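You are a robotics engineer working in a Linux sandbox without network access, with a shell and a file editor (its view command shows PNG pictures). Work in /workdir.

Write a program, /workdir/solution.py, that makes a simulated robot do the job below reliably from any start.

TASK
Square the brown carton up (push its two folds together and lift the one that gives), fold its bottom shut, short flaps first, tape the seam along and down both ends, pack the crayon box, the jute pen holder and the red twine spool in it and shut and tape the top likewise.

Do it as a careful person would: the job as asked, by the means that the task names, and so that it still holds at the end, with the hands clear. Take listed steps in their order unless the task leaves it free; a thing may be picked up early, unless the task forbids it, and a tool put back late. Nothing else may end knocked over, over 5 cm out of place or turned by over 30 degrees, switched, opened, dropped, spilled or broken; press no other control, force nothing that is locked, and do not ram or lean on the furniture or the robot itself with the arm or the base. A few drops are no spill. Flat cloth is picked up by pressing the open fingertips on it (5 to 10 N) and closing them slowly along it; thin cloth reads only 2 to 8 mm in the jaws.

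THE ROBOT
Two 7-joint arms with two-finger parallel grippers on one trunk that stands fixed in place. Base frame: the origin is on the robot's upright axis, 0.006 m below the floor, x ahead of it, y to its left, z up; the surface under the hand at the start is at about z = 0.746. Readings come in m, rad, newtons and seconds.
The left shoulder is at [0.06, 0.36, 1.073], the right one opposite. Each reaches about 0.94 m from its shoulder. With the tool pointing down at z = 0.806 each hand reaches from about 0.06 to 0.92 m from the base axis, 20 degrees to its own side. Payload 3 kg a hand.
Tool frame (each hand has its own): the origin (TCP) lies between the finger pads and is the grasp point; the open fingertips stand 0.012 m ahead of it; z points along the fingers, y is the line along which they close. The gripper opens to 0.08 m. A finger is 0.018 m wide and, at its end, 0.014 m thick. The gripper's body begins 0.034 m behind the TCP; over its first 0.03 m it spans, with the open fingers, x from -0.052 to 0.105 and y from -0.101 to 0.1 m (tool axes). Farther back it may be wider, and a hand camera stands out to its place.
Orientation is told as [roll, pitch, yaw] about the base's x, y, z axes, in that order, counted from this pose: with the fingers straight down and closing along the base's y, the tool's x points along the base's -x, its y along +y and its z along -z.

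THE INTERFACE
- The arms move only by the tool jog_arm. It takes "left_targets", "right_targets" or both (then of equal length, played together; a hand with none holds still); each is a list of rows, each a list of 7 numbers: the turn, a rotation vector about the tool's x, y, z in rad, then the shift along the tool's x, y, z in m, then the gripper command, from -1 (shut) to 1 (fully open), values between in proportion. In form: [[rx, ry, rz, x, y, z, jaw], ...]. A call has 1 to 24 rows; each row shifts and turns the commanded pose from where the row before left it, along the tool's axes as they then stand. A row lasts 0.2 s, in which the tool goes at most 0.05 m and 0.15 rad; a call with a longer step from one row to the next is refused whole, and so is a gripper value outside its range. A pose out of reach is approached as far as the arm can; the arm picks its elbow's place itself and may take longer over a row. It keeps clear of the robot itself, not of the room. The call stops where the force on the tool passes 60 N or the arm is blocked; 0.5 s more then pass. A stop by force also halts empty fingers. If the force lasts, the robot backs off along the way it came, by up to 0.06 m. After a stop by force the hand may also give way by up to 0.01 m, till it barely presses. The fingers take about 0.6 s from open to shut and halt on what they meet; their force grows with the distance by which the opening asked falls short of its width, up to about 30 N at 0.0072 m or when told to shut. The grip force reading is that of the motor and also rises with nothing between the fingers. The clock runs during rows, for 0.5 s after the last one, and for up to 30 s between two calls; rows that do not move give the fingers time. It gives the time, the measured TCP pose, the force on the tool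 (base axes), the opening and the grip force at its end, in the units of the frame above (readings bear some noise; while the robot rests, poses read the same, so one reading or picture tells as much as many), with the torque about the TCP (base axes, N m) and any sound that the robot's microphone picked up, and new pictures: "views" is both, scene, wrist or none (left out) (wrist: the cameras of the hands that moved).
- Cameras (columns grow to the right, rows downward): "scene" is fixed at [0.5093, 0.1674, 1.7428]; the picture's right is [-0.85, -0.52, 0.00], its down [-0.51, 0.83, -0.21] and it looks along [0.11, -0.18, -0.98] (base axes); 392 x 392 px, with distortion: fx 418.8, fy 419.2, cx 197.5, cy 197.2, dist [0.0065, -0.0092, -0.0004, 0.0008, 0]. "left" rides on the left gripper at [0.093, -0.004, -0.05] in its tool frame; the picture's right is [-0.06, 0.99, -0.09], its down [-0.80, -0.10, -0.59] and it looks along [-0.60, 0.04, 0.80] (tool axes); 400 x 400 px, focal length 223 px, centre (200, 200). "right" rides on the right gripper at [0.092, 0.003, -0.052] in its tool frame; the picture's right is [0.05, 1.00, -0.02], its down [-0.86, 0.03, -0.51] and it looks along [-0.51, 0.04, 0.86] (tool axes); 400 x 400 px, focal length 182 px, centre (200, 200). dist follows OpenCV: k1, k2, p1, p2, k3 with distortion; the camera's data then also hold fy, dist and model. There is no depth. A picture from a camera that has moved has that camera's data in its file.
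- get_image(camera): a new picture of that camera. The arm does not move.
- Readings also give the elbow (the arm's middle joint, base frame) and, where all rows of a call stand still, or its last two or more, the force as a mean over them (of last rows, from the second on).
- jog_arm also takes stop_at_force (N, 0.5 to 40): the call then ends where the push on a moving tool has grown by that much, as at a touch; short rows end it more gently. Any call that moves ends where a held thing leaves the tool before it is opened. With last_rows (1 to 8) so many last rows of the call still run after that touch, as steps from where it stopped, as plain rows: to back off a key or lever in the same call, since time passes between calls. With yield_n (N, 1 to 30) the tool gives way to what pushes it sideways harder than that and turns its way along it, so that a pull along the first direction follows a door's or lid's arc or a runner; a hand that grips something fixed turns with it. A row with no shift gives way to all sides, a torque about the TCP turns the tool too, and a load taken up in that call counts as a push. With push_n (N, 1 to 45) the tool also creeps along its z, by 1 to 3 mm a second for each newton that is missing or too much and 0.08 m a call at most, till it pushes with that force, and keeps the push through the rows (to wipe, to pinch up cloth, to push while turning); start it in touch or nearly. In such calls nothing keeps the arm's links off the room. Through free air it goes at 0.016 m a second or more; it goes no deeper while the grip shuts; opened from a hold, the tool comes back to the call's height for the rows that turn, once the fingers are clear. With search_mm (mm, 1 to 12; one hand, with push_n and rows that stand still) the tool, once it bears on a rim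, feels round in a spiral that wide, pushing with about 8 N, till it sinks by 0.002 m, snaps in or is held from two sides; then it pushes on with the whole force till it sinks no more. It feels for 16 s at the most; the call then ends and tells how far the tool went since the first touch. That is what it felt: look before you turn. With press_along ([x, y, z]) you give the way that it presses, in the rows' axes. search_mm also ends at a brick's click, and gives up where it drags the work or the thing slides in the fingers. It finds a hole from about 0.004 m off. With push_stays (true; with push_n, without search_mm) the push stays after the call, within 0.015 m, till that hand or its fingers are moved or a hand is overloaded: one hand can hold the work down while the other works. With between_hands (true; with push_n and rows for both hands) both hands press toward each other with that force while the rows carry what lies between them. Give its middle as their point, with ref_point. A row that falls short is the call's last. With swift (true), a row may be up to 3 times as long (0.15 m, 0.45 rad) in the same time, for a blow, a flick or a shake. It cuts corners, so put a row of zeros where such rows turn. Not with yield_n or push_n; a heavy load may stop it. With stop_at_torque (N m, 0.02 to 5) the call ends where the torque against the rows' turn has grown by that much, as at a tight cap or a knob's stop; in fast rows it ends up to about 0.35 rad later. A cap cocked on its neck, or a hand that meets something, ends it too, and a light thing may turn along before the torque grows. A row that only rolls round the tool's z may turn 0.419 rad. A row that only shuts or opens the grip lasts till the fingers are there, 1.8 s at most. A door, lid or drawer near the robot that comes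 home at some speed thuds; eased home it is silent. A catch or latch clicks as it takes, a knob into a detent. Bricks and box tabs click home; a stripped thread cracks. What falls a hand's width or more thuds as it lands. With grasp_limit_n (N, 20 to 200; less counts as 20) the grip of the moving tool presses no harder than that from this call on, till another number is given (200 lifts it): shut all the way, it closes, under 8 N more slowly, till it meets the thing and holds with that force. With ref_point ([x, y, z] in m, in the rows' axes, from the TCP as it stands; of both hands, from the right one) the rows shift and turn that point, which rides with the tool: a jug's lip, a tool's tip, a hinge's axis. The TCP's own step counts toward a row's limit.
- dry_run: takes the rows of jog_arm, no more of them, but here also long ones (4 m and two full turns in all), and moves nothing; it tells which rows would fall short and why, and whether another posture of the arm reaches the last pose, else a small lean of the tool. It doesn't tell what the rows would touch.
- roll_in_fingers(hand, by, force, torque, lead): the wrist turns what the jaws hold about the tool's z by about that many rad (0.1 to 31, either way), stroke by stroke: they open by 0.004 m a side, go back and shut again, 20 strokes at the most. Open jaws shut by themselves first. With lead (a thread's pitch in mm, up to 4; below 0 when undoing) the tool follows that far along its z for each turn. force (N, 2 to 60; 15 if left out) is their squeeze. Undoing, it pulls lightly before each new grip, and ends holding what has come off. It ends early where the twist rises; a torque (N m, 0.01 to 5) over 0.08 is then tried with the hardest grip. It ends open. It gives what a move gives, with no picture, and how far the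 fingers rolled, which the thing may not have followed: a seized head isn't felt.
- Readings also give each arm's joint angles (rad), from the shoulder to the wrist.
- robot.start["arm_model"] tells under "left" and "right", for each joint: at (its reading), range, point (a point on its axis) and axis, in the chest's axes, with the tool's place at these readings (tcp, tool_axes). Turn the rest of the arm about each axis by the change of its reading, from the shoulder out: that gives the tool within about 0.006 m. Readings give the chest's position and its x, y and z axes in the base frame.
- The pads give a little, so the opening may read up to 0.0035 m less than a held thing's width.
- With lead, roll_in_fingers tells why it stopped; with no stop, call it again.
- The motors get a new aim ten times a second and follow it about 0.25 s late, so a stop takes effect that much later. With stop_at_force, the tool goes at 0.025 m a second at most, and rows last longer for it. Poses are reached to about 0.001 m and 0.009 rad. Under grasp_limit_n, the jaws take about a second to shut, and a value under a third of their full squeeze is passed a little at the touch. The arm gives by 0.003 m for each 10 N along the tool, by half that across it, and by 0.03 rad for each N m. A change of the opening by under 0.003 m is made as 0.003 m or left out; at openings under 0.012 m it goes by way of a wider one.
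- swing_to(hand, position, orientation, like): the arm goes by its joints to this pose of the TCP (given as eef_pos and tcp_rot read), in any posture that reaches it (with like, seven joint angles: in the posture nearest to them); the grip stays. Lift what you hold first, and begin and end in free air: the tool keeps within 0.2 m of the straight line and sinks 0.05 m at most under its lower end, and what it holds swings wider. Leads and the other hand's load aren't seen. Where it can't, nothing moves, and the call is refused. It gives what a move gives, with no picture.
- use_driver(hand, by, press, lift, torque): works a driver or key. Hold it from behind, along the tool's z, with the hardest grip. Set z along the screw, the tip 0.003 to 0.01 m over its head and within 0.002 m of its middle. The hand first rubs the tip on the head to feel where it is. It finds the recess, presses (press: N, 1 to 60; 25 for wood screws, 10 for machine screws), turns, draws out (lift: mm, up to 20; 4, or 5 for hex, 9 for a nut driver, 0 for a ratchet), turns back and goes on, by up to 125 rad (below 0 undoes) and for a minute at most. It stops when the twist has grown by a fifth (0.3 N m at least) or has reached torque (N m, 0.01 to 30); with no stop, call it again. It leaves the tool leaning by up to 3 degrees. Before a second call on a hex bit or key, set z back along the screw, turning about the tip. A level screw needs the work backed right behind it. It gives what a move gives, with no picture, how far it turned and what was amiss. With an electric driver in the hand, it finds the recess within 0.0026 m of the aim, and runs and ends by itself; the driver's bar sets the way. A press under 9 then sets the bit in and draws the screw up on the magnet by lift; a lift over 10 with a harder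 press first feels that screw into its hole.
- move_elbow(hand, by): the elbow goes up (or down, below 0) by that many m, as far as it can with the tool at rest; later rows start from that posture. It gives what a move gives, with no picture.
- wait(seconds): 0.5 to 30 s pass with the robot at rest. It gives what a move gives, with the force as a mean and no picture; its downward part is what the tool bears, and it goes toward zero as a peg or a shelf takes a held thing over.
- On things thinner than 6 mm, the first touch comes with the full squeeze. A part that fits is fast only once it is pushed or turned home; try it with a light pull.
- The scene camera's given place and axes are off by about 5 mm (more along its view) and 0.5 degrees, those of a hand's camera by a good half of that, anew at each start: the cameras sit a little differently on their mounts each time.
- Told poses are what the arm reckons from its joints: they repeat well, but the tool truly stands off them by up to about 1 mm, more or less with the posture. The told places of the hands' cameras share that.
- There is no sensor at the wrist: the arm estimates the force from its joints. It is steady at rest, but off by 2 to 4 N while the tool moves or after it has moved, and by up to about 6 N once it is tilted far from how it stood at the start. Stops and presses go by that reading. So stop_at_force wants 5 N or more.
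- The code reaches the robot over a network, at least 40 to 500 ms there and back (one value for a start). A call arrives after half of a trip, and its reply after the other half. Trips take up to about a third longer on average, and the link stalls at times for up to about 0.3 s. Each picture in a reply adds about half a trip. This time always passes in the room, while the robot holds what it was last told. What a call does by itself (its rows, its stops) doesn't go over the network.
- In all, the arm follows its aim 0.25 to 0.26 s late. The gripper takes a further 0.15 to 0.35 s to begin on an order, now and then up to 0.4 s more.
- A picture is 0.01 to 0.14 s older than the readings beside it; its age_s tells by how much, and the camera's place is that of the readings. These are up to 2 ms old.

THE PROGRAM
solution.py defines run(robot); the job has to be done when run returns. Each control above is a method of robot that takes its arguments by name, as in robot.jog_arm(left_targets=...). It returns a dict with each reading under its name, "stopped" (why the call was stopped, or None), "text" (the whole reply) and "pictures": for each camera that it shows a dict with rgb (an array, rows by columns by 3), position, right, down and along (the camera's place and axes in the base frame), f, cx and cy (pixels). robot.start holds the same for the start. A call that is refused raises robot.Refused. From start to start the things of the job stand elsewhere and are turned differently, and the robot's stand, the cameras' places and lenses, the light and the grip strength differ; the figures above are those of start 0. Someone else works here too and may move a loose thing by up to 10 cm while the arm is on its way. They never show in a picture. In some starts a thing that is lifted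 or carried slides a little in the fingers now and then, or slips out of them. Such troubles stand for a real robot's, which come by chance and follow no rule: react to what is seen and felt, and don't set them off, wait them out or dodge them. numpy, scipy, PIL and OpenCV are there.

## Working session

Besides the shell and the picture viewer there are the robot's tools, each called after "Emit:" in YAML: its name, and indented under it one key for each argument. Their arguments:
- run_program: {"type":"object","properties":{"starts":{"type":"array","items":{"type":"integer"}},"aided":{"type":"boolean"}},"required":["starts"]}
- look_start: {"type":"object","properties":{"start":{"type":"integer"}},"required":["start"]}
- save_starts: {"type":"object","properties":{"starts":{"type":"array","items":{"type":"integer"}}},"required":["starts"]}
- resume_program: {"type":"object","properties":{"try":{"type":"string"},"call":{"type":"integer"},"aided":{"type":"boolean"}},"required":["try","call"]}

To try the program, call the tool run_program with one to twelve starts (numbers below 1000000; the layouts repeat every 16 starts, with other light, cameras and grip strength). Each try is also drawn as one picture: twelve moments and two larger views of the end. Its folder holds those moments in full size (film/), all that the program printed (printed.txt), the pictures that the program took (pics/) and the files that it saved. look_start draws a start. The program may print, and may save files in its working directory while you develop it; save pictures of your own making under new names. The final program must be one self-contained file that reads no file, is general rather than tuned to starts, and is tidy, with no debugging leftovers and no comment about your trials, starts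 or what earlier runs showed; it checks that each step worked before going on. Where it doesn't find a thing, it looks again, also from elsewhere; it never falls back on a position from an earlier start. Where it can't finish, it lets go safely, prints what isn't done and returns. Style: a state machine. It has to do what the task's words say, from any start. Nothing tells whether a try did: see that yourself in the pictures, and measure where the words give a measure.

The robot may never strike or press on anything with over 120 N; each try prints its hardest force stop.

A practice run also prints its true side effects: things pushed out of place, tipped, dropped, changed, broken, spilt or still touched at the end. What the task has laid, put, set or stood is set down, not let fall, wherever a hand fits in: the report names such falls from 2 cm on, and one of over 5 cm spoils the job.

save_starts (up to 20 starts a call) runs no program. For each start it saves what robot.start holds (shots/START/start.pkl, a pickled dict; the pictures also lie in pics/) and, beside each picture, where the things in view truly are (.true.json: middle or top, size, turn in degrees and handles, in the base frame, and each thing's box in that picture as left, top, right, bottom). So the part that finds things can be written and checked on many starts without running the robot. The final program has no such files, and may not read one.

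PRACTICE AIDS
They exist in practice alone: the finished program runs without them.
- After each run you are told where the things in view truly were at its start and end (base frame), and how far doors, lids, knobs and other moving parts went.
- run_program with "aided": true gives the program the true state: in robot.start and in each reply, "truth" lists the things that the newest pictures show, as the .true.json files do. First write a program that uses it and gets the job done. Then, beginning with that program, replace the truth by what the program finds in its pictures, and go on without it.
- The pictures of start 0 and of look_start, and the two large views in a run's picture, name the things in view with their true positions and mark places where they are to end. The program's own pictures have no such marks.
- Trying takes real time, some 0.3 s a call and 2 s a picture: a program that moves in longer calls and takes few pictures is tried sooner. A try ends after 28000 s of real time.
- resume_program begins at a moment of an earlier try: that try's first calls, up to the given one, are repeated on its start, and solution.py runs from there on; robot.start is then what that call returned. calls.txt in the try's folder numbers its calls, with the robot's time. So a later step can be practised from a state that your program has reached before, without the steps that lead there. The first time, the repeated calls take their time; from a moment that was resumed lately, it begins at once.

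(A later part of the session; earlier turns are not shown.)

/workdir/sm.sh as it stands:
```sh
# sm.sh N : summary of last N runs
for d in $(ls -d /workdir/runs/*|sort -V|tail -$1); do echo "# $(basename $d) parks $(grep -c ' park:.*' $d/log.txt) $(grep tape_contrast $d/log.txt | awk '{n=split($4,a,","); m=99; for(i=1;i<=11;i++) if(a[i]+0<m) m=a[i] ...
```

Emit:
run_program:
  starts: [72,88,49,50,51,52,53,54,55,58,59,60]
  aided: true

```text
start 72: the program ran to its end; ended at 899 s after 462 calls; force stops 0; side effects: none; picture: runs/085_start72/film.png
truly, at the start (base frame, m): crayon box middle [0.751, -0.341, 0.742], turned -10.0 degrees; brown carton inside top [0.458, -0.413, 0.81], turned -132.0 degrees; jute pen holder middle [0.569, -0.279, 0.765], turned 153.0 degrees; red twine spool middle [0.693, -0.146, 0.753], turned 11.0 degrees; brown carton back wall middle [0.392, -0.556, 0.742], turned to 178.0 degrees (shut 90.0, open 0.0); brown carton back bottom flap middle [0.324, -0.494, 0.742], turned to 0.0 degrees (shut 90.0, open 0.0); brown carton right wall middle [0.368, -0.582, 0.735], turned to 2.0 degrees (shut 90.0, open 0.0); brown carton right bottom flap middle [0.304, -0.523, 0.735], turned to -0.0 degrees (shut 90.0, open 0.0); brown carton back top flap middle [0.46, -0.617, 0.742], turned to 0.0 degrees (shut 90.0, open 0.0); brown carton right top flap middle [0.433, -0.64, 0.735], turned to -0.0 degrees (shut 90.0, open 0.0); brown carton front bottom flap middle [0.425, -0.383, 0.733], turned to 0.0 degrees (shut 90.0, open 0.0); brown carton left wall middle [0.516, -0.419, 0.739], turned to 2.0 degrees (shut 90.0, open 0.0); brown carton left bottom flap middle [0.451, -0.36, 0.739], turned to 0.0 degrees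 (shut 90.0, open 0.0); brown carton front top flap middle [0.56, -0.506, 0.733], turned to 0.0 degrees (shut 90.0, open 0.0); brown carton left top flap middle [0.581, -0.477, 0.739], turned to 0.0 degrees (shut 90.0, open 0.0); red tape gun middle [0.284, -0.792, 0.76], turned -38.0 degrees
truly, at the end (base frame, m): brown carton middle [0.557, -0.188, 0.786], turned 1.0 degrees; brown carton left top flap middle [0.488, -0.264, 0.835], turned to 90.9 degrees (shut 90.0, open 0.0); brown carton front top flap middle [0.558, -0.226, 0.839], turned to 90.4 degrees (shut 90.0, open 0.0); brown carton back top flap middle [0.566, -0.303, 0.839], turned to 90.3 degrees (shut 90.0, open 0.0); brown carton left wall middle [0.45, -0.267, 0.786], turned to 87.5 degrees (shut 90.0, open 0.0); brown carton back wall middle [0.567, -0.341, 0.786], turned to 92.5 degrees (shut 90.0, open 0.0)
truly, parts that move: brown carton back wall turns from 90 (shut) to 0 (open) degrees: 178 at the start, 78.9 to 178 on the way, 92.5 at the end; brown carton back bottom flap turns from 90 (shut) to 0 (open) degrees: 0 at the start, -1.2 to 90.3 on the way, 90 at the end; brown carton right wall turns from 90 (shut) to 0 (open) degrees: 2 at the start, 2 to 101.1 on the way, 87.5 at the end; brown carton right bottom flap turns from 90 (shut) to 0 (open) degrees: -0 at the start, -0 to 171.8 on the way, 89.7 at the end; brown carton back top flap turns from 90 (shut) to 0 (open) degrees: 0 at the start, -97.8 to 90.3 on the way, 90.3 at the end; brown carton right top flap turns from 90 (shut) to 0 (open) degrees: -0 at the start, -0.1 to 172 on the way, 90.8 at the end; brown carton front bottom flap turns from 90 (shut) to 0 (open) degrees: 0 at the start, -1 to 90.3 on the way,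 90 at the end; brown carton left wall turns from 90 (shut) to 0 (open) degrees: 2 at the start, 2 to 101.1 on the way, 87.5 at the end

start 88: the program ran to its end; ended at 941 s after 450 calls; force stops 0; side effects: none; picture: runs/085_start88/film.png
truly, at the start (base frame, m): brown carton middle [0.493, -0.445, 0.733], turned -132.0 degrees; crayon box middle [0.751, -0.341, 0.742], turned -10.0 degrees; brown carton inside top [0.458, -0.413, 0.81], turned -132.0 degrees; jute pen holder middle [0.569, -0.279, 0.765], turned 153.0 degrees; red twine spool middle [0.693, -0.146, 0.753], turned 11.0 degrees; brown carton back wall middle [0.392, -0.556, 0.742], turned to 178.0 degrees (shut 90.0, open 0.0); brown carton back bottom flap middle [0.324, -0.494, 0.742], turned to 0.0 degrees (shut 90.0, open 0.0); brown carton right wall middle [0.368, -0.582, 0.735], turned to 2.0 degrees (shut 90.0, open 0.0); brown carton right bottom flap middle [0.304, -0.523, 0.735], turned to -0.0 degrees (shut 90.0, open 0.0); brown carton back top flap middle [0.46, -0.617, 0.742], turned to 0.0 degrees (shut 90.0, open 0.0); brown carton front bottom flap middle [0.425, -0.383, 0.733], turned to 0.0 degrees (shut 90.0, open 0.0); brown carton left wall middle [0.516, -0.419, 0.739], turned to 2.0 degrees (shut 90.0, open 0.0); brown carton left bottom flap middle [0.451, -0.36, 0.739], turned to 0.0 degrees (shut 90.0, open 0.0); brown carton right top flap middle [0.433, -0.64, 0.735], turned to -0.0 degrees (shut 90.0, open 0.0); brown carton front top flap middle [0.56, -0.506, 0.733], turned to 0.0 degrees (shut 90.0, open 0.0); brown carton left top flap middle [0.581, -0.477, 0.739], turned to 0.0 degrees (shut 90.0, open 0.0)
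truly, at the end (base frame, m): brown carton middle [0.554, -0.188, 0.786], turned 2.0 degrees; brown carton left top flap middle [0.486, -0.266, 0.835], turned to 90.4 degrees (shut 90.0, open 0.0); brown carton front top flap middle [0.555, -0.226, 0.839], turned to 90.3 degrees (shut 90.0, open 0.0); brown carton back top flap middle [0.564, -0.303, 0.839], turned to 90.3 degrees (shut 90.0, open 0.0); brown carton left wall middle [0.448, -0.269, 0.786], turned to 87.4 degrees (shut 90.0, open 0.0); brown carton back wall middle [0.565, -0.341, 0.786], turned to 92.6 degrees (shut 90.0, open 0.0)
truly, parts that move: brown carton back wall turns from 90 (shut) to 0 (open) degrees: 178 at the start, 83.1 to 178 on the way, 92.6 at the end; brown carton back bottom flap turns from 90 (shut) to 0 (open) degrees: 0 at the start, -1 to 90.4 on the way, 90 at the end; brown carton right wall turns from 90 (shut) to 0 (open) degrees: 2 at the start, 2 to 96.9 on the way, 87.4 at the end; brown carton right bottom flap turns from 90 (shut) to 0 (open) degrees: -0 at the start, -0 to 172 on the way, 89.7 at the end; brown carton back top flap turns from 90 (shut) to 0 (open) degrees: 0 at the start, -97.1 to 90.4 on the way, 90.3 at the end; brown carton front bottom flap turns from 90 (shut) to 0 (open) degrees: 0 at the start, -0.8 to 90.3 on the way, 90 at the end; brown carton left wall turns from 90 (shut) to 0 (open) degrees: 2 at the start, 2 to 96.9 on the way, 87.4 at the end; brown carton left bottom flap turns from 90 (shut) to 0 (open) degrees: 0 at the start, 0 to 168.2 on the way, 89.7 at the end

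start 49: the program ran to its end; ended at 1152 s after 547 calls; force stops 0; side effects: none; picture: runs/085_start49/film.png
truly, at the start (base frame, m): brown carton middle [0.614, 0.016, 0.749], turned -86.0 degrees; crayon box middle [0.757, 0.284, 0.76], turned -97.0 degrees; brown carton inside top [0.567, 0.013, 0.825], turned -86.0 degrees; jute pen holder middle [0.503, 0.285, 0.783], turned 88.0 degrees; red twine spool middle [0.667, 0.366, 0.768], turned -141.0 degrees; brown carton back bottom flap middle [0.534, -0.14, 0.758], turned to 0.0 degrees (shut 90.0, open 0.0); brown carton right bottom flap middle [0.54, -0.174, 0.751], turned to -0.0 degrees (shut 90.0, open 0.0); brown carton back wall middle [0.625, -0.133, 0.758], turned to 178.0 degrees (shut 90.0, open 0.0); brown carton right wall middle [0.627, -0.168, 0.751], turned to 2.0 degrees (shut 90.0, open 0.0); brown carton back top flap middle [0.716, -0.127, 0.758], turned to 0.0 degrees (shut 90.0, open 0.0); red tape gun middle [0.602, -0.341, 0.776], turned -38.0 degrees; brown carton front bottom flap middle [0.523, 0.01, 0.749], turned to 0.0 degrees (shut 90.0, open 0.0); brown carton left bottom flap middle [0.524, 0.045, 0.755], turned to 0.0 degrees (shut 90.0, open 0.0); brown carton left wall middle [0.611, 0.051, 0.755], turned to 2.0 degrees (shut 90.0, open 0.0); brown carton front top flap middle [0.705, 0.023, 0.749], turned to 0.0 degrees (shut 90.0, open 0.0); brown carton left top flap middle [0.699, 0.058, 0.755], turned to 0.0 degrees (shut 90.0, open 0.0)
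truly, at the end (base frame, m): brown carton middle [0.553, 0.077, 0.802], turned -2.0 degrees; brown carton left top flap middle [0.481, 0.004, 0.851], turned to 90.6 degrees (shut 90.0, open 0.0); brown carton front top flap middle [0.552, 0.039, 0.855], turned to 90.3 degrees (shut 90.0, open 0.0); brown carton back top flap middle [0.556, -0.038, 0.855], turned to 90.3 degrees (shut 90.0, open 0.0); brown carton back wall middle [0.555, -0.077, 0.802], turned to 92.6 degrees (shut 90.0, open 0.0); brown carton left wall middle [0.443, 0.003, 0.802], turned to 87.4 degrees (shut 90.0, open 0.0); red tape gun middle [0.607, -0.344, 0.776], turned -38.0 degrees
truly, parts that move: brown carton back bottom flap turns from 90 (shut) to 0 (open) degrees: 0 at the start, -0.3 to 90.4 on the way, 90 at the end; brown carton right bottom flap turns from 90 (shut) to 0 (open) degrees: -0 at the start, -0 to 166.5 on the way, 89.7 at the end; brown carton back wall turns from 90 (shut) to 0 (open) degrees: 178 at the start, 85 to 178 on the way, 92.6 at the end; brown carton right wall turns from 90 (shut) to 0 (open) degrees: 2 at the start, 2 to 95 on the way, 87.4 at the end; brown carton back top flap turns from 90 (shut) to 0 (open) degrees: 0 at the start, -96.8 to 90.4 on the way, 90.3 at the end; brown carton front bottom flap turns from 90 (shut) to 0 (open) degrees: 0 at the start, 0 to 90.5 on the way, 90 at the end; brown carton left bottom flap turns from 90 (shut) to 0 (open) degrees: 0 at the start, 0 to 172 on the way, 94.8 at the end; brown carton left wall turns from 90 (shut) to 0 (open) degrees: 2 at the start, 2 to 95 on the way, 87.4 at the end

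start 50: the program ran to its end; ended at 863 s after 482 calls; force stops 0; side effects: none; picture: runs/085_start50/film.png
truly, at the start (base frame, m): brown carton middle [0.585, -0.027, 0.739], turned -109.0 degrees; crayon box middle [0.727, 0.206, 0.749], turned -14.0 degrees; brown carton inside top [0.54, -0.012, 0.815], turned -109.0 degrees; jute pen holder middle [0.499, 0.183, 0.771], turned -106.0 degrees; red twine spool middle [0.597, 0.231, 0.759], turned -38.0 degrees; brown carton back top flap middle [0.623, -0.198, 0.748], turned to 0.0 degrees (shut 90.0, open 0.0); brown carton right top flap middle [0.608, -0.23, 0.741], turned to -0.0 degrees (shut 90.0, open 0.0); brown carton back wall middle [0.536, -0.169, 0.748], turned to 178.0 degrees (shut 90.0, open 0.0); brown carton front top flap middle [0.671, -0.057, 0.739], turned to 0.0 degrees (shut 90.0, open 0.0); brown carton left top flap middle [0.679, -0.022, 0.745], turned to 0.0 degrees (shut 90.0, open 0.0); brown carton right wall middle [0.525, -0.202, 0.741], turned to 2.0 degrees (shut 90.0, open 0.0); carton leaflet middle [0.928, -0.128, 0.87], turned -97.0 degrees; brown carton left bottom flap middle [0.513, 0.034, 0.745], turned to 0.0 degrees (shut 90.0, open 0.0); brown carton left wall middle [0.596, 0.006, 0.745], turned to 2.0 degrees (shut 90.0, open 0.0); brown carton back bottom flap middle [0.45, -0.14, 0.748], turned to 0.0 degrees (shut 90.0, open 0.0); brown carton front bottom flap middle [0.498, 0.002, 0.739], turned to 0.0 degrees (shut 90.0, open 0.0)
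truly, at the end (base frame, m): brown carton middle [0.548, 0.077, 0.792], turned -4.0 degrees; brown carton left top flap middle [0.473, 0.007, 0.841], turned to 90.2 degrees (shut 90.0, open 0.0); brown carton front top flap middle [0.546, 0.039, 0.845], turned to 90.3 degrees (shut 90.0, open 0.0); brown carton back top flap middle [0.546, -0.039, 0.845], turned to 90.3 degrees (shut 90.0, open 0.0); brown carton left wall middle [0.434, 0.008, 0.792], turned to 87.4 degrees (shut 90.0, open 0.0); brown carton back wall middle [0.544, -0.077, 0.792], turned to 92.6 degrees (shut 90.0, open 0.0); red tape gun middle [0.556, -0.42, 0.766], turned -11.0 degrees
truly, parts that move: brown carton back top flap turns from 90 (shut) to 0 (open) degrees: 0 at the start, -97.8 to 90.3 on the way, 90.3 at the end; brown carton right top flap turns from 90 (shut) to 0 (open) degrees: -0 at the start, -0 to 172 on the way, 90.3 at the end; brown carton back wall turns from 90 (shut) to 0 (open) degrees: 178 at the start, 88.2 to 178 on the way, 92.6 at the end; brown carton front top flap turns from 90 (shut) to 0 (open) degrees: 0 at the start, -98 to 90.3 on the way, 90.3 at the end; brown carton left top flap turns from 90 (shut) to 0 (open) degrees: 0 at the start, 0 to 171 on the way, 90.2 at the end; brown carton right wall turns from 90 (shut) to 0 (open) degrees: 2 at the start, 2 to 91.8 on the way, 87.4 at the end; brown carton left bottom flap turns from 90 (shut) to 0 (open) degrees: 0 at the start, 0 to 169.3 on the way, 89.7 at the end; brown carton left wall turns from 90 (shut) to 0 (open) degrees: 2 at the start, 2 to 91.8 on the way, 87.4 at the end

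start 51: the program ran to its end; ended at 1646 s after 786 calls; force stops 0; side effects: none; picture: runs/085_start51/film.png
truly, at the start (base frame, m): brown carton middle [0.631, 0.188, 0.739], turned -56.0 degrees; crayon box middle [0.754, 0.366, 0.748], turned -105.0 degrees; brown carton inside top [0.592, 0.161, 0.815], turned -56.0 degrees; jute pen holder middle [0.522, 0.391, 0.77], turned -63.0 degrees; red twine spool middle [0.594, 0.473, 0.758], turned 173.0 degrees; brown carton back bottom flap middle [0.64, 0.012, 0.748], turned to 0.0 degrees (shut 90.0, open 0.0); brown carton right bottom flap middle [0.663, -0.014, 0.741], turned to -0.0 degrees (shut 90.0, open 0.0); brown carton back wall middle [0.715, 0.064, 0.748], turned to 178.0 degrees (shut 90.0, open 0.0); brown carton right wall middle [0.735, 0.035, 0.741], turned to 2.0 degrees (shut 90.0, open 0.0); brown carton front bottom flap middle [0.555, 0.136, 0.739], turned to 0.0 degrees (shut 90.0, open 0.0); brown carton back top flap middle [0.791, 0.116, 0.748], turned to 0.0 degrees (shut 90.0, open 0.0); brown carton left bottom flap middle [0.539, 0.167, 0.745], turned to 0.0 degrees (shut 90.0, open 0.0); red tape gun middle [0.72, -0.248, 0.766], turned -38.0 degrees; brown carton left wall middle [0.611, 0.217, 0.745], turned to 2.0 degrees (shut 90.0, open 0.0); brown carton front top flap middle [0.706, 0.239, 0.739], turned to 0.0 degrees (shut 90.0, open 0.0); carton leaflet middle [0.999, -0.005, 0.869], turned -78.0 degrees
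truly, at the end (base frame, m): brown carton middle [0.595, 0.083, 0.792], turned -8.0 degrees; brown carton left top flap middle [0.515, 0.018, 0.84], turned to 90.9 degrees (shut 90.0, open 0.0); brown carton front top flap middle [0.59, 0.045, 0.845], turned to 90.4 degrees (shut 90.0, open 0.0); brown carton back top flap middle [0.586, -0.032, 0.845], turned to 90.2 degrees (shut 90.0, open 0.0); brown carton back wall middle [0.581, -0.07, 0.792], turned to 92.6 degrees (shut 90.0, open 0.0); brown carton left wall middle [0.477, 0.022, 0.792], turned to 87.4 degrees (shut 90.0, open 0.0); brown carton right top flap middle [0.661, -0.005, 0.84], turned to 91.9 degrees (shut 90.0, open 0.0); brown carton right wall middle [0.699, -0.009, 0.792], turned to 87.4 degrees (shut 90.0, open 0.0)
truly, parts that move: brown carton back bottom flap turns from 90 (shut) to 0 (open) degrees: 0 at the start, -0.1 to 90.3 on the way, 90 at the end; brown carton right bottom flap turns from 90 (shut) to 0 (open) degrees: -0 at the start, -0 to 172 on the way, 89.7 at the end; brown carton back wall turns from 90 (shut) to 0 (open) degrees: 178 at the start, 85.1 to 178 on the way, 92.6 at the end; brown carton right wall turns from 90 (shut) to 0 (open) degrees: 2 at the start, 2 to 94.9 on the way, 87.4 at the end; brown carton front bottom flap turns from 90 (shut) to 0 (open) degrees: 0 at the start, 0 to 90.4 on the way, 90 at the end; brown carton back top flap turns from 90 (shut) to 0 (open) degrees: 0 at the start, -96.8 to 90.4 on the way, 90.2 at the end; brown carton left bottom flap turns from 90 (shut) to 0 (open) degrees: 0 at the start, 0 to 159.1 on the way, 89.7 at the end; brown carton left wall turns from 90 (shut) to 0 (open) degrees: 2 at the start, 2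 to 94.9 on the way, 87.4 at the end

start 52: the program ran to its end; ended at 898 s after 415 calls; force stops 0; side effects: none; picture: runs/085_start52/film.png
truly, at the start (base frame, m): brown carton middle [0.601, 0.001, 0.732], turned -69.0 degrees; crayon box middle [0.729, 0.299, 0.743], turned 104.0 degrees; brown carton inside top [0.557, -0.016, 0.809], turned -69.0 degrees; jute pen holder middle [0.537, 0.234, 0.764], turned -150.0 degrees; red twine spool middle [0.622, 0.339, 0.753], turned 15.0 degrees; brown carton back bottom flap middle [0.57, -0.172, 0.741], turned to 0.0 degrees (shut 90.0, open 0.0); brown carton front bottom flap middle [0.516, -0.032, 0.732], turned to 0.0 degrees (shut 90.0, open 0.0); brown carton back wall middle [0.655, -0.139, 0.741], turned to 178.0 degrees (shut 90.0, open 0.0); brown carton left bottom flap middle [0.507, 0.002, 0.739], turned to 0.0 degrees (shut 90.0, open 0.0); brown carton left wall middle [0.589, 0.033, 0.739], turned to 2.0 degrees (shut 90.0, open 0.0); brown carton back top flap middle [0.74, -0.106, 0.741], turned to 0.0 degrees (shut 90.0, open 0.0); brown carton front top flap middle [0.686, 0.034, 0.732], turned to 0.0 degrees (shut 90.0, open 0.0); brown carton left top flap middle [0.67, 0.065, 0.739], turned to 0.0 degrees (shut 90.0, open 0.0); red tape gun middle [0.677, -0.371, 0.76], turned 35.0 degrees
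truly, at the end (base frame, m): brown carton middle [0.594, 0.066, 0.785], turned -8.0 degrees; brown carton left top flap middle [0.514, 0.001, 0.834], turned to 91.8 degrees (shut 90.0, open 0.0); brown carton front top flap middle [0.589, 0.028, 0.838], turned to 90.4 degrees (shut 90.0, open 0.0); brown carton back top flap middle [0.585, -0.049, 0.838], turned to 90.3 degrees (shut 90.0, open 0.0); brown carton left wall middle [0.476, 0.005, 0.785], turned to 87.5 degrees (shut 90.0, open 0.0); brown carton back wall middle [0.58, -0.087, 0.785], turned to 92.5 degrees (shut 90.0, open 0.0); brown carton right top flap middle [0.66, -0.022, 0.834], turned to 91.1 degrees (shut 90.0, open 0.0); brown carton right wall middle [0.698, -0.025, 0.785], turned to 87.5 degrees (shut 90.0, open 0.0); red tape gun middle [0.679, -0.367, 0.76], turned 29.0 degrees
truly, parts that move: brown carton back bottom flap turns from 90 (shut) to 0 (open) degrees: 0 at the start, -0.1 to 90.3 on the way, 90 at the end; brown carton front bottom flap turns from 90 (shut) to 0 (open) degrees: 0 at the start, 0 to 90.4 on the way, 90 at the end; brown carton back wall turns from 90 (shut) to 0 (open) degrees: 178 at the start, 87.2 to 178 on the way, 92.5 at the end; brown carton left bottom flap turns from 90 (shut) to 0 (open) degrees: 0 at the start, 0 to 171.5 on the way, 89.7 at the end; brown carton left wall turns from 90 (shut) to 0 (open) degrees: 2 at the start, 2 to 92.8 on the way, 87.5 at the end; brown carton back top flap turns from 90 (shut) to 0 (open) degrees: 0 at the start, -97.1 to 90.3 on the way, 90.3 at the end; brown carton front top flap turns from 90 (shut) to 0 (open) degrees: 0 at the start, -97.8 to 90.4 on the way, 90.4 at the end; brown carton left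 top flap turns from 90 (shut) to 0 (open) degrees: 0 at the start, 0 to 172 on the way, 91.8 at the end

start 53: the program ran to its end; ended at 834 s after 401 calls; force stops 0; side effects: none; picture: runs/085_start53/film.png
truly, at the start (base frame, m): brown carton middle [0.632, -0.045, 0.744], turned -71.0 degrees; crayon box middle [0.731, 0.229, 0.754], turned -50.0 degrees; brown carton inside top [0.587, -0.06, 0.821], turned -71.0 degrees; jute pen holder middle [0.574, 0.219, 0.777], turned 55.0 degrees; red twine spool middle [0.576, 0.343, 0.763], turned 98.0 degrees; brown carton back bottom flap middle [0.594, -0.216, 0.753], turned to 0.0 degrees (shut 90.0, open 0.0); brown carton back wall middle [0.68, -0.187, 0.753], turned to 178.0 degrees (shut 90.0, open 0.0); brown carton front bottom flap middle [0.545, -0.075, 0.744], turned to 0.0 degrees (shut 90.0, open 0.0); brown carton back top flap middle [0.767, -0.157, 0.753], turned to 0.0 degrees (shut 90.0, open 0.0); brown carton left bottom flap middle [0.538, -0.04, 0.751], turned to 0.0 degrees (shut 90.0, open 0.0); brown carton left wall middle [0.621, -0.012, 0.751], turned to 2.0 degrees (shut 90.0, open 0.0); red tape gun middle [0.603, -0.435, 0.771], turned 40.0 degrees; brown carton front top flap middle [0.718, -0.016, 0.744], turned to 0.0 degrees (shut 90.0, open 0.0); brown carton left top flap middle [0.703, 0.016, 0.751], turned to 0.0 degrees (shut 90.0, open 0.0); carton leaflet middle [0.921, -0.099, 0.875], turned -82.0 degrees
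truly, at the end (base frame, m): brown carton middle [0.534, 0.072, 0.797], turned -2.0 degrees; brown carton left top flap middle [0.461, -0.001, 0.846], turned to 90.9 degrees (shut 90.0, open 0.0); brown carton front top flap middle [0.533, 0.033, 0.85], turned to 90.4 degrees (shut 90.0, open 0.0); brown carton back top flap middle [0.537, -0.044, 0.85], turned to 90.3 degrees (shut 90.0, open 0.0); brown carton back wall middle [0.536, -0.082, 0.797], turned to 92.5 degrees (shut 90.0, open 0.0); brown carton left wall middle [0.423, -0.002, 0.797], turned to 87.5 degrees (shut 90.0, open 0.0); brown carton right top flap middle [0.609, -0.009, 0.846], turned to 90.4 degrees (shut 90.0, open 0.0); brown carton right wall middle [0.647, -0.009, 0.797], turned to 87.5 degrees (shut 90.0, open 0.0)
truly, parts that move: brown carton back bottom flap turns from 90 (shut) to 0 (open) degrees: 0 at the start, 0 to 90.3 on the way, 90 at the end; brown carton back wall turns from 90 (shut) to 0 (open) degrees: 178 at the start, 86.1 to 178 on the way, 92.5 at the end; brown carton front bottom flap turns from 90 (shut) to 0 (open) degrees: 0 at the start, 0 to 90.3 on the way, 90 at the end; brown carton back top flap turns from 90 (shut) to 0 (open) degrees: 0 at the start, -96.9 to 90.3 on the way, 90.3 at the end; brown carton left bottom flap turns from 90 (shut) to 0 (open) degrees: 0 at the start, 0 to 170.3 on the way, 89.7 at the end; brown carton left wall turns from 90 (shut) to 0 (open) degrees: 2 at the start, 2 to 93.9 on the way, 87.5 at the end; brown carton front top flap turns from 90 (shut) to 0 (open) degrees: 0 at the start, -96.3 to 90.4 on the way, 90.4 at the end; brown carton left top flap turns from 90 (shut) to 0 (open) degrees: 0 at the start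, 0 to 172 on the way, 90.9 at the end

start 54: the program ran to its end; ended at 799 s after 405 calls; force stops 0; side effects: none; picture: runs/085_start54/film.png
truly, at the start (base frame, m): brown carton middle [0.53, 0.077, 0.734], turned -85.0 degrees; crayon box middle [0.688, 0.298, 0.743], turned 52.0 degrees; brown carton inside top [0.483, 0.073, 0.811], turned -85.0 degrees; jute pen holder middle [0.452, 0.323, 0.766], turned 172.0 degrees; red twine spool middle [0.508, 0.383, 0.753], turned 142.0 degrees; brown carton back top flap middle [0.634, -0.065, 0.743], turned to 0.0 degrees (shut 90.0, open 0.0); brown carton back wall middle [0.543, -0.073, 0.743], turned to 178.0 degrees (shut 90.0, open 0.0); brown carton right top flap middle [0.633, -0.1, 0.736], turned to -0.0 degrees (shut 90.0, open 0.0); brown carton front top flap middle [0.621, 0.084, 0.734], turned to 0.0 degrees (shut 90.0, open 0.0); brown carton right wall middle [0.546, -0.108, 0.736], turned to 2.0 degrees (shut 90.0, open 0.0); brown carton left top flap middle [0.614, 0.119, 0.74], turned to 0.0 degrees (shut 90.0, open 0.0); brown carton left wall middle [0.527, 0.112, 0.74], turned to 2.0 degrees (shut 90.0, open 0.0); brown carton back bottom flap middle [0.452, -0.08, 0.743], turned to 0.0 degrees (shut 90.0, open 0.0); brown carton right bottom flap middle [0.459, -0.115, 0.736], turned to -0.0 degrees (shut 90.0, open 0.0); brown carton front bottom flap middle [0.439, 0.069, 0.734], turned to 0.0 degrees (shut 90.0, open 0.0); brown carton left bottom flap middle [0.44, 0.104, 0.74], turned to 0.0 degrees (shut 90.0, open 0.0)
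truly, at the end (base frame, m): brown carton middle [0.509, 0.076, 0.787], turned -8.0 degrees; brown carton left top flap middle [0.429, 0.011, 0.836], turned to 90.3 degrees (shut 90.0, open 0.0); brown carton front top flap middle [0.504, 0.038, 0.84], turned to 90.4 degrees (shut 90.0, open 0.0); brown carton back top flap middle [0.5, -0.039, 0.84], turned to 90.3 degrees (shut 90.0, open 0.0); brown carton back wall middle [0.494, -0.077, 0.787], turned to 92.5 degrees (shut 90.0, open 0.0); brown carton left wall middle [0.391, 0.015, 0.787], turned to 87.5 degrees (shut 90.0, open 0.0); brown carton right top flap middle [0.575, -0.012, 0.835], turned to 91.3 degrees (shut 90.0, open 0.0); brown carton right wall middle [0.613, -0.016, 0.787], turned to 87.5 degrees (shut 90.0, open 0.0); red tape gun middle [0.534, -0.306, 0.761], turned -36.0 degrees
truly, parts that move: brown carton back top flap turns from 90 (shut) to 0 (open) degrees: 0 at the start, -98.1 to 90.3 on the way, 90.3 at the end; brown carton back wall turns from 90 (shut) to 0 (open) degrees: 178 at the start, 85.5 to 178 on the way, 92.5 at the end; brown carton right top flap turns from 90 (shut) to 0 (open) degrees: -0 at the start, -0 to 172 on the way, 91.3 at the end; brown carton front top flap turns from 90 (shut) to 0 (open) degrees: 0 at the start, -97.3 to 90.4 on the way, 90.4 at the end; brown carton right wall turns from 90 (shut) to 0 (open) degrees: 2 at the start, 2 to 94.5 on the way, 87.5 at the end; brown carton left top flap turns from 90 (shut) to 0 (open) degrees: 0 at the start, 0 to 170.9 on the way, 90.3 at the end; brown carton left wall turns from 90 (shut) to 0 (open) degrees: 2 at the start, 2 to 94.5 on the way, 87.5 at the end; brown carton back bottom flap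 turns from 90 (shut) to 0 (open) degrees: 0 at the start, -0.1 to 90.3 on the way, 90 at the end

start 55: the program ran to its end; ended at 830 s after 411 calls; force stops 0; side effects: none; picture: runs/085_start55/film.png
truly, at the start (base frame, m): crayon box middle [0.672, 0.285, 0.748], turned -103.0 degrees; brown carton inside top [0.433, 0.118, 0.814], turned -104.0 degrees; jute pen holder middle [0.483, 0.319, 0.768], turned 31.0 degrees; red twine spool middle [0.534, 0.419, 0.757], turned 8.0 degrees; brown carton front top flap middle [0.567, 0.086, 0.737], turned to 0.0 degrees (shut 90.0, open 0.0); brown carton left top flap middle [0.572, 0.121, 0.744], turned to 0.0 degrees (shut 90.0, open 0.0); brown carton back top flap middle [0.532, -0.06, 0.746], turned to 0.0 degrees (shut 90.0, open 0.0); brown carton left wall middle [0.487, 0.141, 0.744], turned to 2.0 degrees (shut 90.0, open 0.0); brown carton back wall middle [0.443, -0.039, 0.746], turned to 178.0 degrees (shut 90.0, open 0.0); brown carton right wall middle [0.435, -0.073, 0.74], turned to 2.0 degrees (shut 90.0, open 0.0); brown carton left bottom flap middle [0.402, 0.162, 0.744], turned to 0.0 degrees (shut 90.0, open 0.0); brown carton front bottom flap middle [0.39, 0.129, 0.737], turned to 0.0 degrees (shut 90.0, open 0.0); brown carton back bottom flap middle [0.354, -0.017, 0.746], turned to 0.0 degrees (shut 90.0, open 0.0); brown carton right bottom flap middle [0.35, -0.052, 0.74], turned to -0.0 degrees (shut 90.0, open 0.0); carton leaflet middle [0.89, -0.122, 0.868], turned -77.0 degrees; red tape gun middle [0.508, -0.265, 0.764], turned 20.0 degrees
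truly, at the end (base frame, m): brown carton middle [0.535, 0.061, 0.79], turned -12.0 degrees; brown carton left top flap middle [0.45, 0.002, 0.839], turned to 91.5 degrees (shut 90.0, open 0.0); brown carton front top flap middle [0.526, 0.024, 0.843], turned to 90.4 degrees (shut 90.0, open 0.0); brown carton back top flap middle [0.516, -0.053, 0.843], turned to 90.3 degrees (shut 90.0, open 0.0); brown carton left wall middle [0.412, 0.009, 0.79], turned to 87.5 degrees (shut 90.0, open 0.0); brown carton back wall middle [0.508, -0.09, 0.79], turned to 92.5 degrees (shut 90.0, open 0.0); brown carton right top flap middle [0.593, -0.032, 0.839], turned to 91.4 degrees (shut 90.0, open 0.0); red tape gun middle [0.508, -0.263, 0.764], turned 21.0 degrees; brown carton right wall middle [0.631, -0.038, 0.79], turned to 87.5 degrees (shut 90.0, open 0.0)
truly, parts that move: brown carton front top flap turns from 90 (shut) to 0 (open) degrees: 0 at the start, -96.4 to 90.4 on the way, 90.4 at the end; brown carton left top flap turns from 90 (shut) to 0 (open) degrees: 0 at the start, 0 to 172 on the way, 91.5 at the end; brown carton back top flap turns from 90 (shut) to 0 (open) degrees: 0 at the start, -97.4 to 90.4 on the way, 90.3 at the end; brown carton left wall turns from 90 (shut) to 0 (open) degrees: 2 at the start, 2 to 95.6 on the way, 87.5 at the end; brown carton back wall turns from 90 (shut) to 0 (open) degrees: 178 at the start, 84.4 to 178 on the way, 92.5 at the end; brown carton right wall turns from 90 (shut) to 0 (open) degrees: 2 at the start, 2 to 95.6 on the way, 87.5 at the end; brown carton left bottom flap turns from 90 (shut) to 0 (open) degrees: 0 at the start, 0 to 169 on the way, 89.7 at the end; brown carton front bottom flap turns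 from 90 (shut) to 0 (open) degrees: 0 at the start, 0 to 90.3 on the way, 90 at the end

start 58: the program ran to its end; ended at 742 s after 392 calls; force stops 0; side effects: none; picture: runs/085_start58/film.png
truly, at the start (base frame, m): brown carton middle [0.576, 0.106, 0.739], turned -81.0 degrees; crayon box middle [0.722, 0.371, 0.75], turned -163.0 degrees; brown carton inside top [0.529, 0.098, 0.816], turned -81.0 degrees; jute pen holder middle [0.534, 0.365, 0.775], turned -175.0 degrees; red twine spool middle [0.553, 0.463, 0.759], turned 148.0 degrees; brown carton back bottom flap middle [0.51, -0.057, 0.748], turned to 0.0 degrees (shut 90.0, open 0.0); brown carton back wall middle [0.6, -0.042, 0.748], turned to 178.0 degrees (shut 90.0, open 0.0); brown carton front bottom flap middle [0.486, 0.091, 0.739], turned to 0.0 degrees (shut 90.0, open 0.0); brown carton back top flap middle [0.69, -0.028, 0.748], turned to 0.0 degrees (shut 90.0, open 0.0); brown carton left bottom flap middle [0.484, 0.126, 0.746], turned to 0.0 degrees (shut 90.0, open 0.0); brown carton left wall middle [0.57, 0.14, 0.746], turned to 2.0 degrees (shut 90.0, open 0.0); brown carton front top flap middle [0.666, 0.12, 0.739], turned to 0.0 degrees (shut 90.0, open 0.0); brown carton left top flap middle [0.656, 0.154, 0.746], turned to 0.0 degrees (shut 90.0, open 0.0); red tape gun middle [0.682, -0.225, 0.766], turned -29.0 degrees; carton leaflet middle [0.887, 0.093, 0.87], turned -81.0 degrees
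truly, at the end (base frame, m): brown carton middle [0.575, 0.08, 0.792], turned -14.0 degrees; brown carton left top flap middle [0.488, 0.025, 0.841], turned to 90.3 degrees (shut 90.0, open 0.0); brown carton front top flap middle [0.565, 0.043, 0.845], turned to 90.3 degrees (shut 90.0, open 0.0); brown carton back top flap middle [0.552, -0.034, 0.845], turned to 90.3 degrees (shut 90.0, open 0.0); brown carton left wall middle [0.451, 0.032, 0.792], turned to 87.4 degrees (shut 90.0, open 0.0); brown carton back wall middle [0.543, -0.071, 0.792], turned to 92.6 degrees (shut 90.0, open 0.0); brown carton right top flap middle [0.63, -0.015, 0.841], turned to 90.6 degrees (shut 90.0, open 0.0); brown carton right wall middle [0.667, -0.023, 0.792], turned to 87.4 degrees (shut 90.0, open 0.0); red tape gun middle [0.683, -0.226, 0.766], turned -28.0 degrees
truly, parts that move: brown carton back bottom flap turns from 90 (shut) to 0 (open) degrees: 0 at the start, -3.1 to 90.4 on the way, 90 at the end; brown carton back wall turns from 90 (shut) to 0 (open) degrees: 178 at the start, 76.6 to 178 on the way, 92.6 at the end; brown carton front bottom flap turns from 90 (shut) to 0 (open) degrees: 0 at the start, -3.2 to 90.3 on the way, 90.2 at the end; brown carton back top flap turns from 90 (shut) to 0 (open) degrees: 0 at the start, -97.4 to 90.4 on the way, 90.3 at the end; brown carton left bottom flap turns from 90 (shut) to 0 (open) degrees: 0 at the start, 0 to 167.6 on the way, 89.7 at the end; brown carton left wall turns from 90 (shut) to 0 (open) degrees: 2 at the start, 2 to 103.4 on the way, 87.4 at the end; brown carton front top flap turns from 90 (shut) to 0 (open) degrees: 0 at the start, -95.8 to 90.3 on the way, 90.3 at the end; brown carton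 left top flap turns from 90 (shut) to 0 (open) degrees: 0 at the start, 0 to 170.5 on the way, 90.3 at the end

start 59: the program ran to its end; ended at 801 s after 412 calls; force stops 0; side effects: none; picture: runs/085_start59/film.png
truly, at the start (base frame, m): brown carton middle [0.604, 0.11, 0.74], turned -91.0 degrees; crayon box middle [0.735, 0.303, 0.75], turned -153.0 degrees; brown carton inside top [0.557, 0.11, 0.817], turned -91.0 degrees; jute pen holder middle [0.598, 0.411, 0.771], turned 32.0 degrees; red twine spool middle [0.477, 0.39, 0.76], turned 40.0 degrees; brown carton back bottom flap middle [0.511, -0.039, 0.75], turned to 0.0 degrees (shut 90.0, open 0.0); brown carton right bottom flap middle [0.515, -0.075, 0.743], turned to -0.0 degrees (shut 90.0, open 0.0); brown carton back wall middle [0.603, -0.04, 0.75], turned to 178.0 degrees (shut 90.0, open 0.0); brown carton right wall middle [0.602, -0.076, 0.743], turned to 2.0 degrees (shut 90.0, open 0.0); brown carton front bottom flap middle [0.513, 0.11, 0.74], turned to 0.0 degrees (shut 90.0, open 0.0); brown carton left bottom flap middle [0.517, 0.146, 0.747], turned to 0.0 degrees (shut 90.0, open 0.0); brown carton back top flap middle [0.694, -0.041, 0.75], turned to 0.0 degrees (shut 90.0, open 0.0); brown carton right top flap middle [0.69, -0.076, 0.743], turned to -0.0 degrees (shut 90.0, open 0.0); brown carton left wall middle [0.604, 0.145, 0.747], turned to 2.0 degrees (shut 90.0, open 0.0); brown carton front top flap middle [0.695, 0.109, 0.74], turned to 0.0 degrees (shut 90.0, open 0.0); brown carton left top flap middle [0.692, 0.144, 0.747], turned to 0.0 degrees (shut 90.0, open 0.0)
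truly, at the end (base frame, m): brown carton middle [0.568, 0.073, 0.794], turned -4.0 degrees; brown carton left top flap middle [0.492, 0.002, 0.843], turned to 90.5 degrees (shut 90.0, open 0.0); brown carton front top flap middle [0.565, 0.034, 0.847], turned to 90.4 degrees (shut 90.0, open 0.0); brown carton back top flap middle [0.566, -0.043, 0.847], turned to 90.3 degrees (shut 90.0, open 0.0); brown carton back wall middle [0.564, -0.081, 0.794], turned to 92.5 degrees (shut 90.0, open 0.0); brown carton left wall middle [0.454, 0.003, 0.794], turned to 87.5 degrees (shut 90.0, open 0.0); brown carton right top flap middle [0.639, -0.011, 0.842], turned to 90.9 degrees (shut 90.0, open 0.0); brown carton right wall middle [0.677, -0.012, 0.794], turned to 87.5 degrees (shut 90.0, open 0.0); red tape gun middle [0.699, -0.279, 0.768], turned 60.0 degrees
truly, parts that move: brown carton back bottom flap turns from 90 (shut) to 0 (open) degrees: 0 at the start, -0.6 to 90.3 on the way, 90 at the end; brown carton right bottom flap turns from 90 (shut) to 0 (open) degrees: -0 at the start, -0 to 171.4 on the way, 89.7 at the end; brown carton back wall turns from 90 (shut) to 0 (open) degrees: 178 at the start, 85.5 to 178 on the way, 92.5 at the end; brown carton right wall turns from 90 (shut) to 0 (open) degrees: 2 at the start, 2 to 94.5 on the way, 87.5 at the end; brown carton front bottom flap turns from 90 (shut) to 0 (open) degrees: 0 at the start, -0.5 to 90.3 on the way, 90 at the end; brown carton left bottom flap turns from 90 (shut) to 0 (open) degrees: 0 at the start, 0 to 168.5 on the way, 89.7 at the end; brown carton back top flap turns from 90 (shut) to 0 (open) degrees: 0 at the start, -97.4 to 90.3 on the way, 90.3 at the end; brown carton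 right top flap turns from 90 (shut) to 0 (open) degrees: -0 at the start, -0 to 171.9 on the way, 90.9 at the end

start 60: the program ran to its end; ended at 823 s after 446 calls; force stops 0; side effects: none; picture: runs/085_start60/film.png
truly, at the start (base frame, m): brown carton middle [0.654, 0.095, 0.743], turned -73.0 degrees; crayon box middle [0.799, 0.306, 0.753], turned -97.0 degrees; brown carton inside top [0.609, 0.081, 0.819], turned -73.0 degrees; jute pen holder middle [0.647, 0.431, 0.776], turned 128.0 degrees; red twine spool middle [0.542, 0.292, 0.763], turned 97.0 degrees; brown carton back wall middle [0.698, -0.049, 0.752], turned to 178.0 degrees (shut 90.0, open 0.0); brown carton right wall middle [0.708, -0.082, 0.745], turned to 2.0 degrees (shut 90.0, open 0.0); brown carton back bottom flap middle [0.611, -0.075, 0.752], turned to 0.0 degrees (shut 90.0, open 0.0); brown carton right bottom flap middle [0.625, -0.108, 0.745], turned to -0.0 degrees (shut 90.0, open 0.0); brown carton back top flap middle [0.785, -0.022, 0.752], turned to 0.0 degrees (shut 90.0, open 0.0); red tape gun middle [0.76, -0.319, 0.77], turned 12.0 degrees; brown carton front bottom flap middle [0.567, 0.068, 0.743], turned to 0.0 degrees (shut 90.0, open 0.0); brown carton left wall middle [0.644, 0.128, 0.749], turned to 2.0 degrees (shut 90.0, open 0.0); brown carton left bottom flap middle [0.56, 0.103, 0.749], turned to 0.0 degrees (shut 90.0, open 0.0); brown carton front top flap middle [0.742, 0.122, 0.743], turned to 0.0 degrees (shut 90.0, open 0.0); brown carton left top flap middle [0.728, 0.154, 0.749], turned to 0.0 degrees (shut 90.0, open 0.0)
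truly, at the end (base frame, m): brown carton middle [0.652, 0.078, 0.796], turned -18.0 degrees; brown carton left top flap middle [0.561, 0.029, 0.845], turned to 90.0 degrees (shut 90.0, open 0.0); brown carton front top flap middle [0.64, 0.042, 0.849], turned to 90.3 degrees (shut 90.0, open 0.0); brown carton back top flap middle [0.621, -0.033, 0.849], turned to 90.3 degrees (shut 90.0, open 0.0); brown carton back wall middle [0.609, -0.069, 0.796], turned to 92.5 degrees (shut 90.0, open 0.0); brown carton left wall middle [0.524, 0.04, 0.796], turned to 87.5 degrees (shut 90.0, open 0.0); brown carton right top flap middle [0.7, -0.02, 0.845], turned to 90.1 degrees (shut 90.0, open 0.0); brown carton right wall middle [0.737, -0.031, 0.796], turned to 87.5 degrees (shut 90.0, open 0.0)
truly, parts that move: brown carton back wall turns from 90 (shut) to 0 (open) degrees: 178 at the start, 86.1 to 178 on the way, 92.5 at the end; brown carton right wall turns from 90 (shut) to 0 (open) degrees: 2 at the start, 2 to 93.9 on the way, 87.5 at the end; brown carton back bottom flap turns from 90 (shut) to 0 (open) degrees: 0 at the start, -0.2 to 90.3 on the way, 90 at the end; brown carton right bottom flap turns from 90 (shut) to 0 (open) degrees: -0 at the start, -0 to 170.7 on the way, 89.7 at the end; brown carton back top flap turns from 90 (shut) to 0 (open) degrees: 0 at the start, -96.6 to 90.3 on the way, 90.3 at the end; brown carton front bottom flap turns from 90 (shut) to 0 (open) degrees: 0 at the start, 0 to 90.3 on the way, 90 at the end; brown carton left wall turns from 90 (shut) to 0 (open) degrees: 2 at the start, 2 to 93.9 on the way, 87.5 at the end; brown carton left bottom flap turns from 90 (shut) to 0 (open) degrees: 0 at the start, 0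 to 171.5 on the way, 89.7 at the end
```

```bash
cd /workdir; bash sm.sh 12; grep -h red_share runs/085*/log.txt | awk '{if(NR%2)a=$4; else printf "%.2f ",$4/a}'
```

```text
# 085_start49 parks 2 [267: 38 43,37 29,28][547: 38 40,38 21,22] snaps 2
    174 !! tape: stopped in row 5 (right hand): the held thing left the tool
    431 !! tape: stopped in row 6 (right hand): the held thing left the tool
    547 !! Done.
# 085_start50 parks 3 [222: 31 43,43 25,23][482: 31 43,43 21,19] snaps 2
    122 !! fold_short: the short flaps do not stay level
    391 !! tape: stopped in row 4 (right hand): the held thing left the tool
    482 !! Done.
# 085_start51 parks 1 [181: 39 0,1 27,27][279: 43 54,52 26,26][504: 40 15,6 8,23][599: 41 14,0 22,23][691: 41 12,4 23,23][784: 41 14,7 24,23] snaps 16
    181 !! check_tape: the strip is not whole
    504 !! check_tape: the strip is not whole
    599 !! check_tape: the strip is not whole
    691 !! check_tape: the strip is not whole
    784 !! check_tape: the strip is not whole
    786 !! Not done: shutting and taping the top
# 085_start52 parks 2 [190: 37 46,47 27,26][415: 37 40,41 22,21] snaps 2
    415 !! Done.
# 085_start53 parks 2 [184: 33 41,35 29,27][401: 33 40,35 26,25] snaps 2
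    401 !! Done.
# 085_start54 parks 1 [178: 36 44,34 28,28][405: 35 35,33 24,23] snaps 2
    405 !! Done.
# 085_start55 parks 3 [196: 41 47,44 28,28][411: 40 38,38 25,25] snaps 2
    411 !! Done.
# 085_start58 parks 1 [169: 33 36,34 26,27][392: 33 34,33 25,24] snaps 2
    392 !! Done.
# 085_start59 parks 2 [190: 45 35,34 33,34][412: 45 35,33 28,25] snaps 2
    412 !! Done.
# 085_start60 parks 2 [221: 31 49,48 24,25][446: 31 45,42 22,23] snaps 2
    170 !! tape: stopped in row 10 (right hand): the held thing left the tool
    446 !! Done.
# 085_start72 parks 4 [228: 33 31,31 28,28][462: 31 31,31 26,25] snaps 2
    462 !! Done.
# 085_start88 parks 3 [212: 30 35,34 28,28][450: 25 35,36 25,24] snaps 2
    450 !! Done.
1.02 0.94 1.12 1.01 1.04 1.01 0.42 0.42 0.42 0.43 0.42 0.37 0.35 0.26 1.14 1.36 0.32 0.38 1.01 0.87 0.87 1.18 0.37 0.26 0.97 1.09 1.02 0.94 1.04 
```

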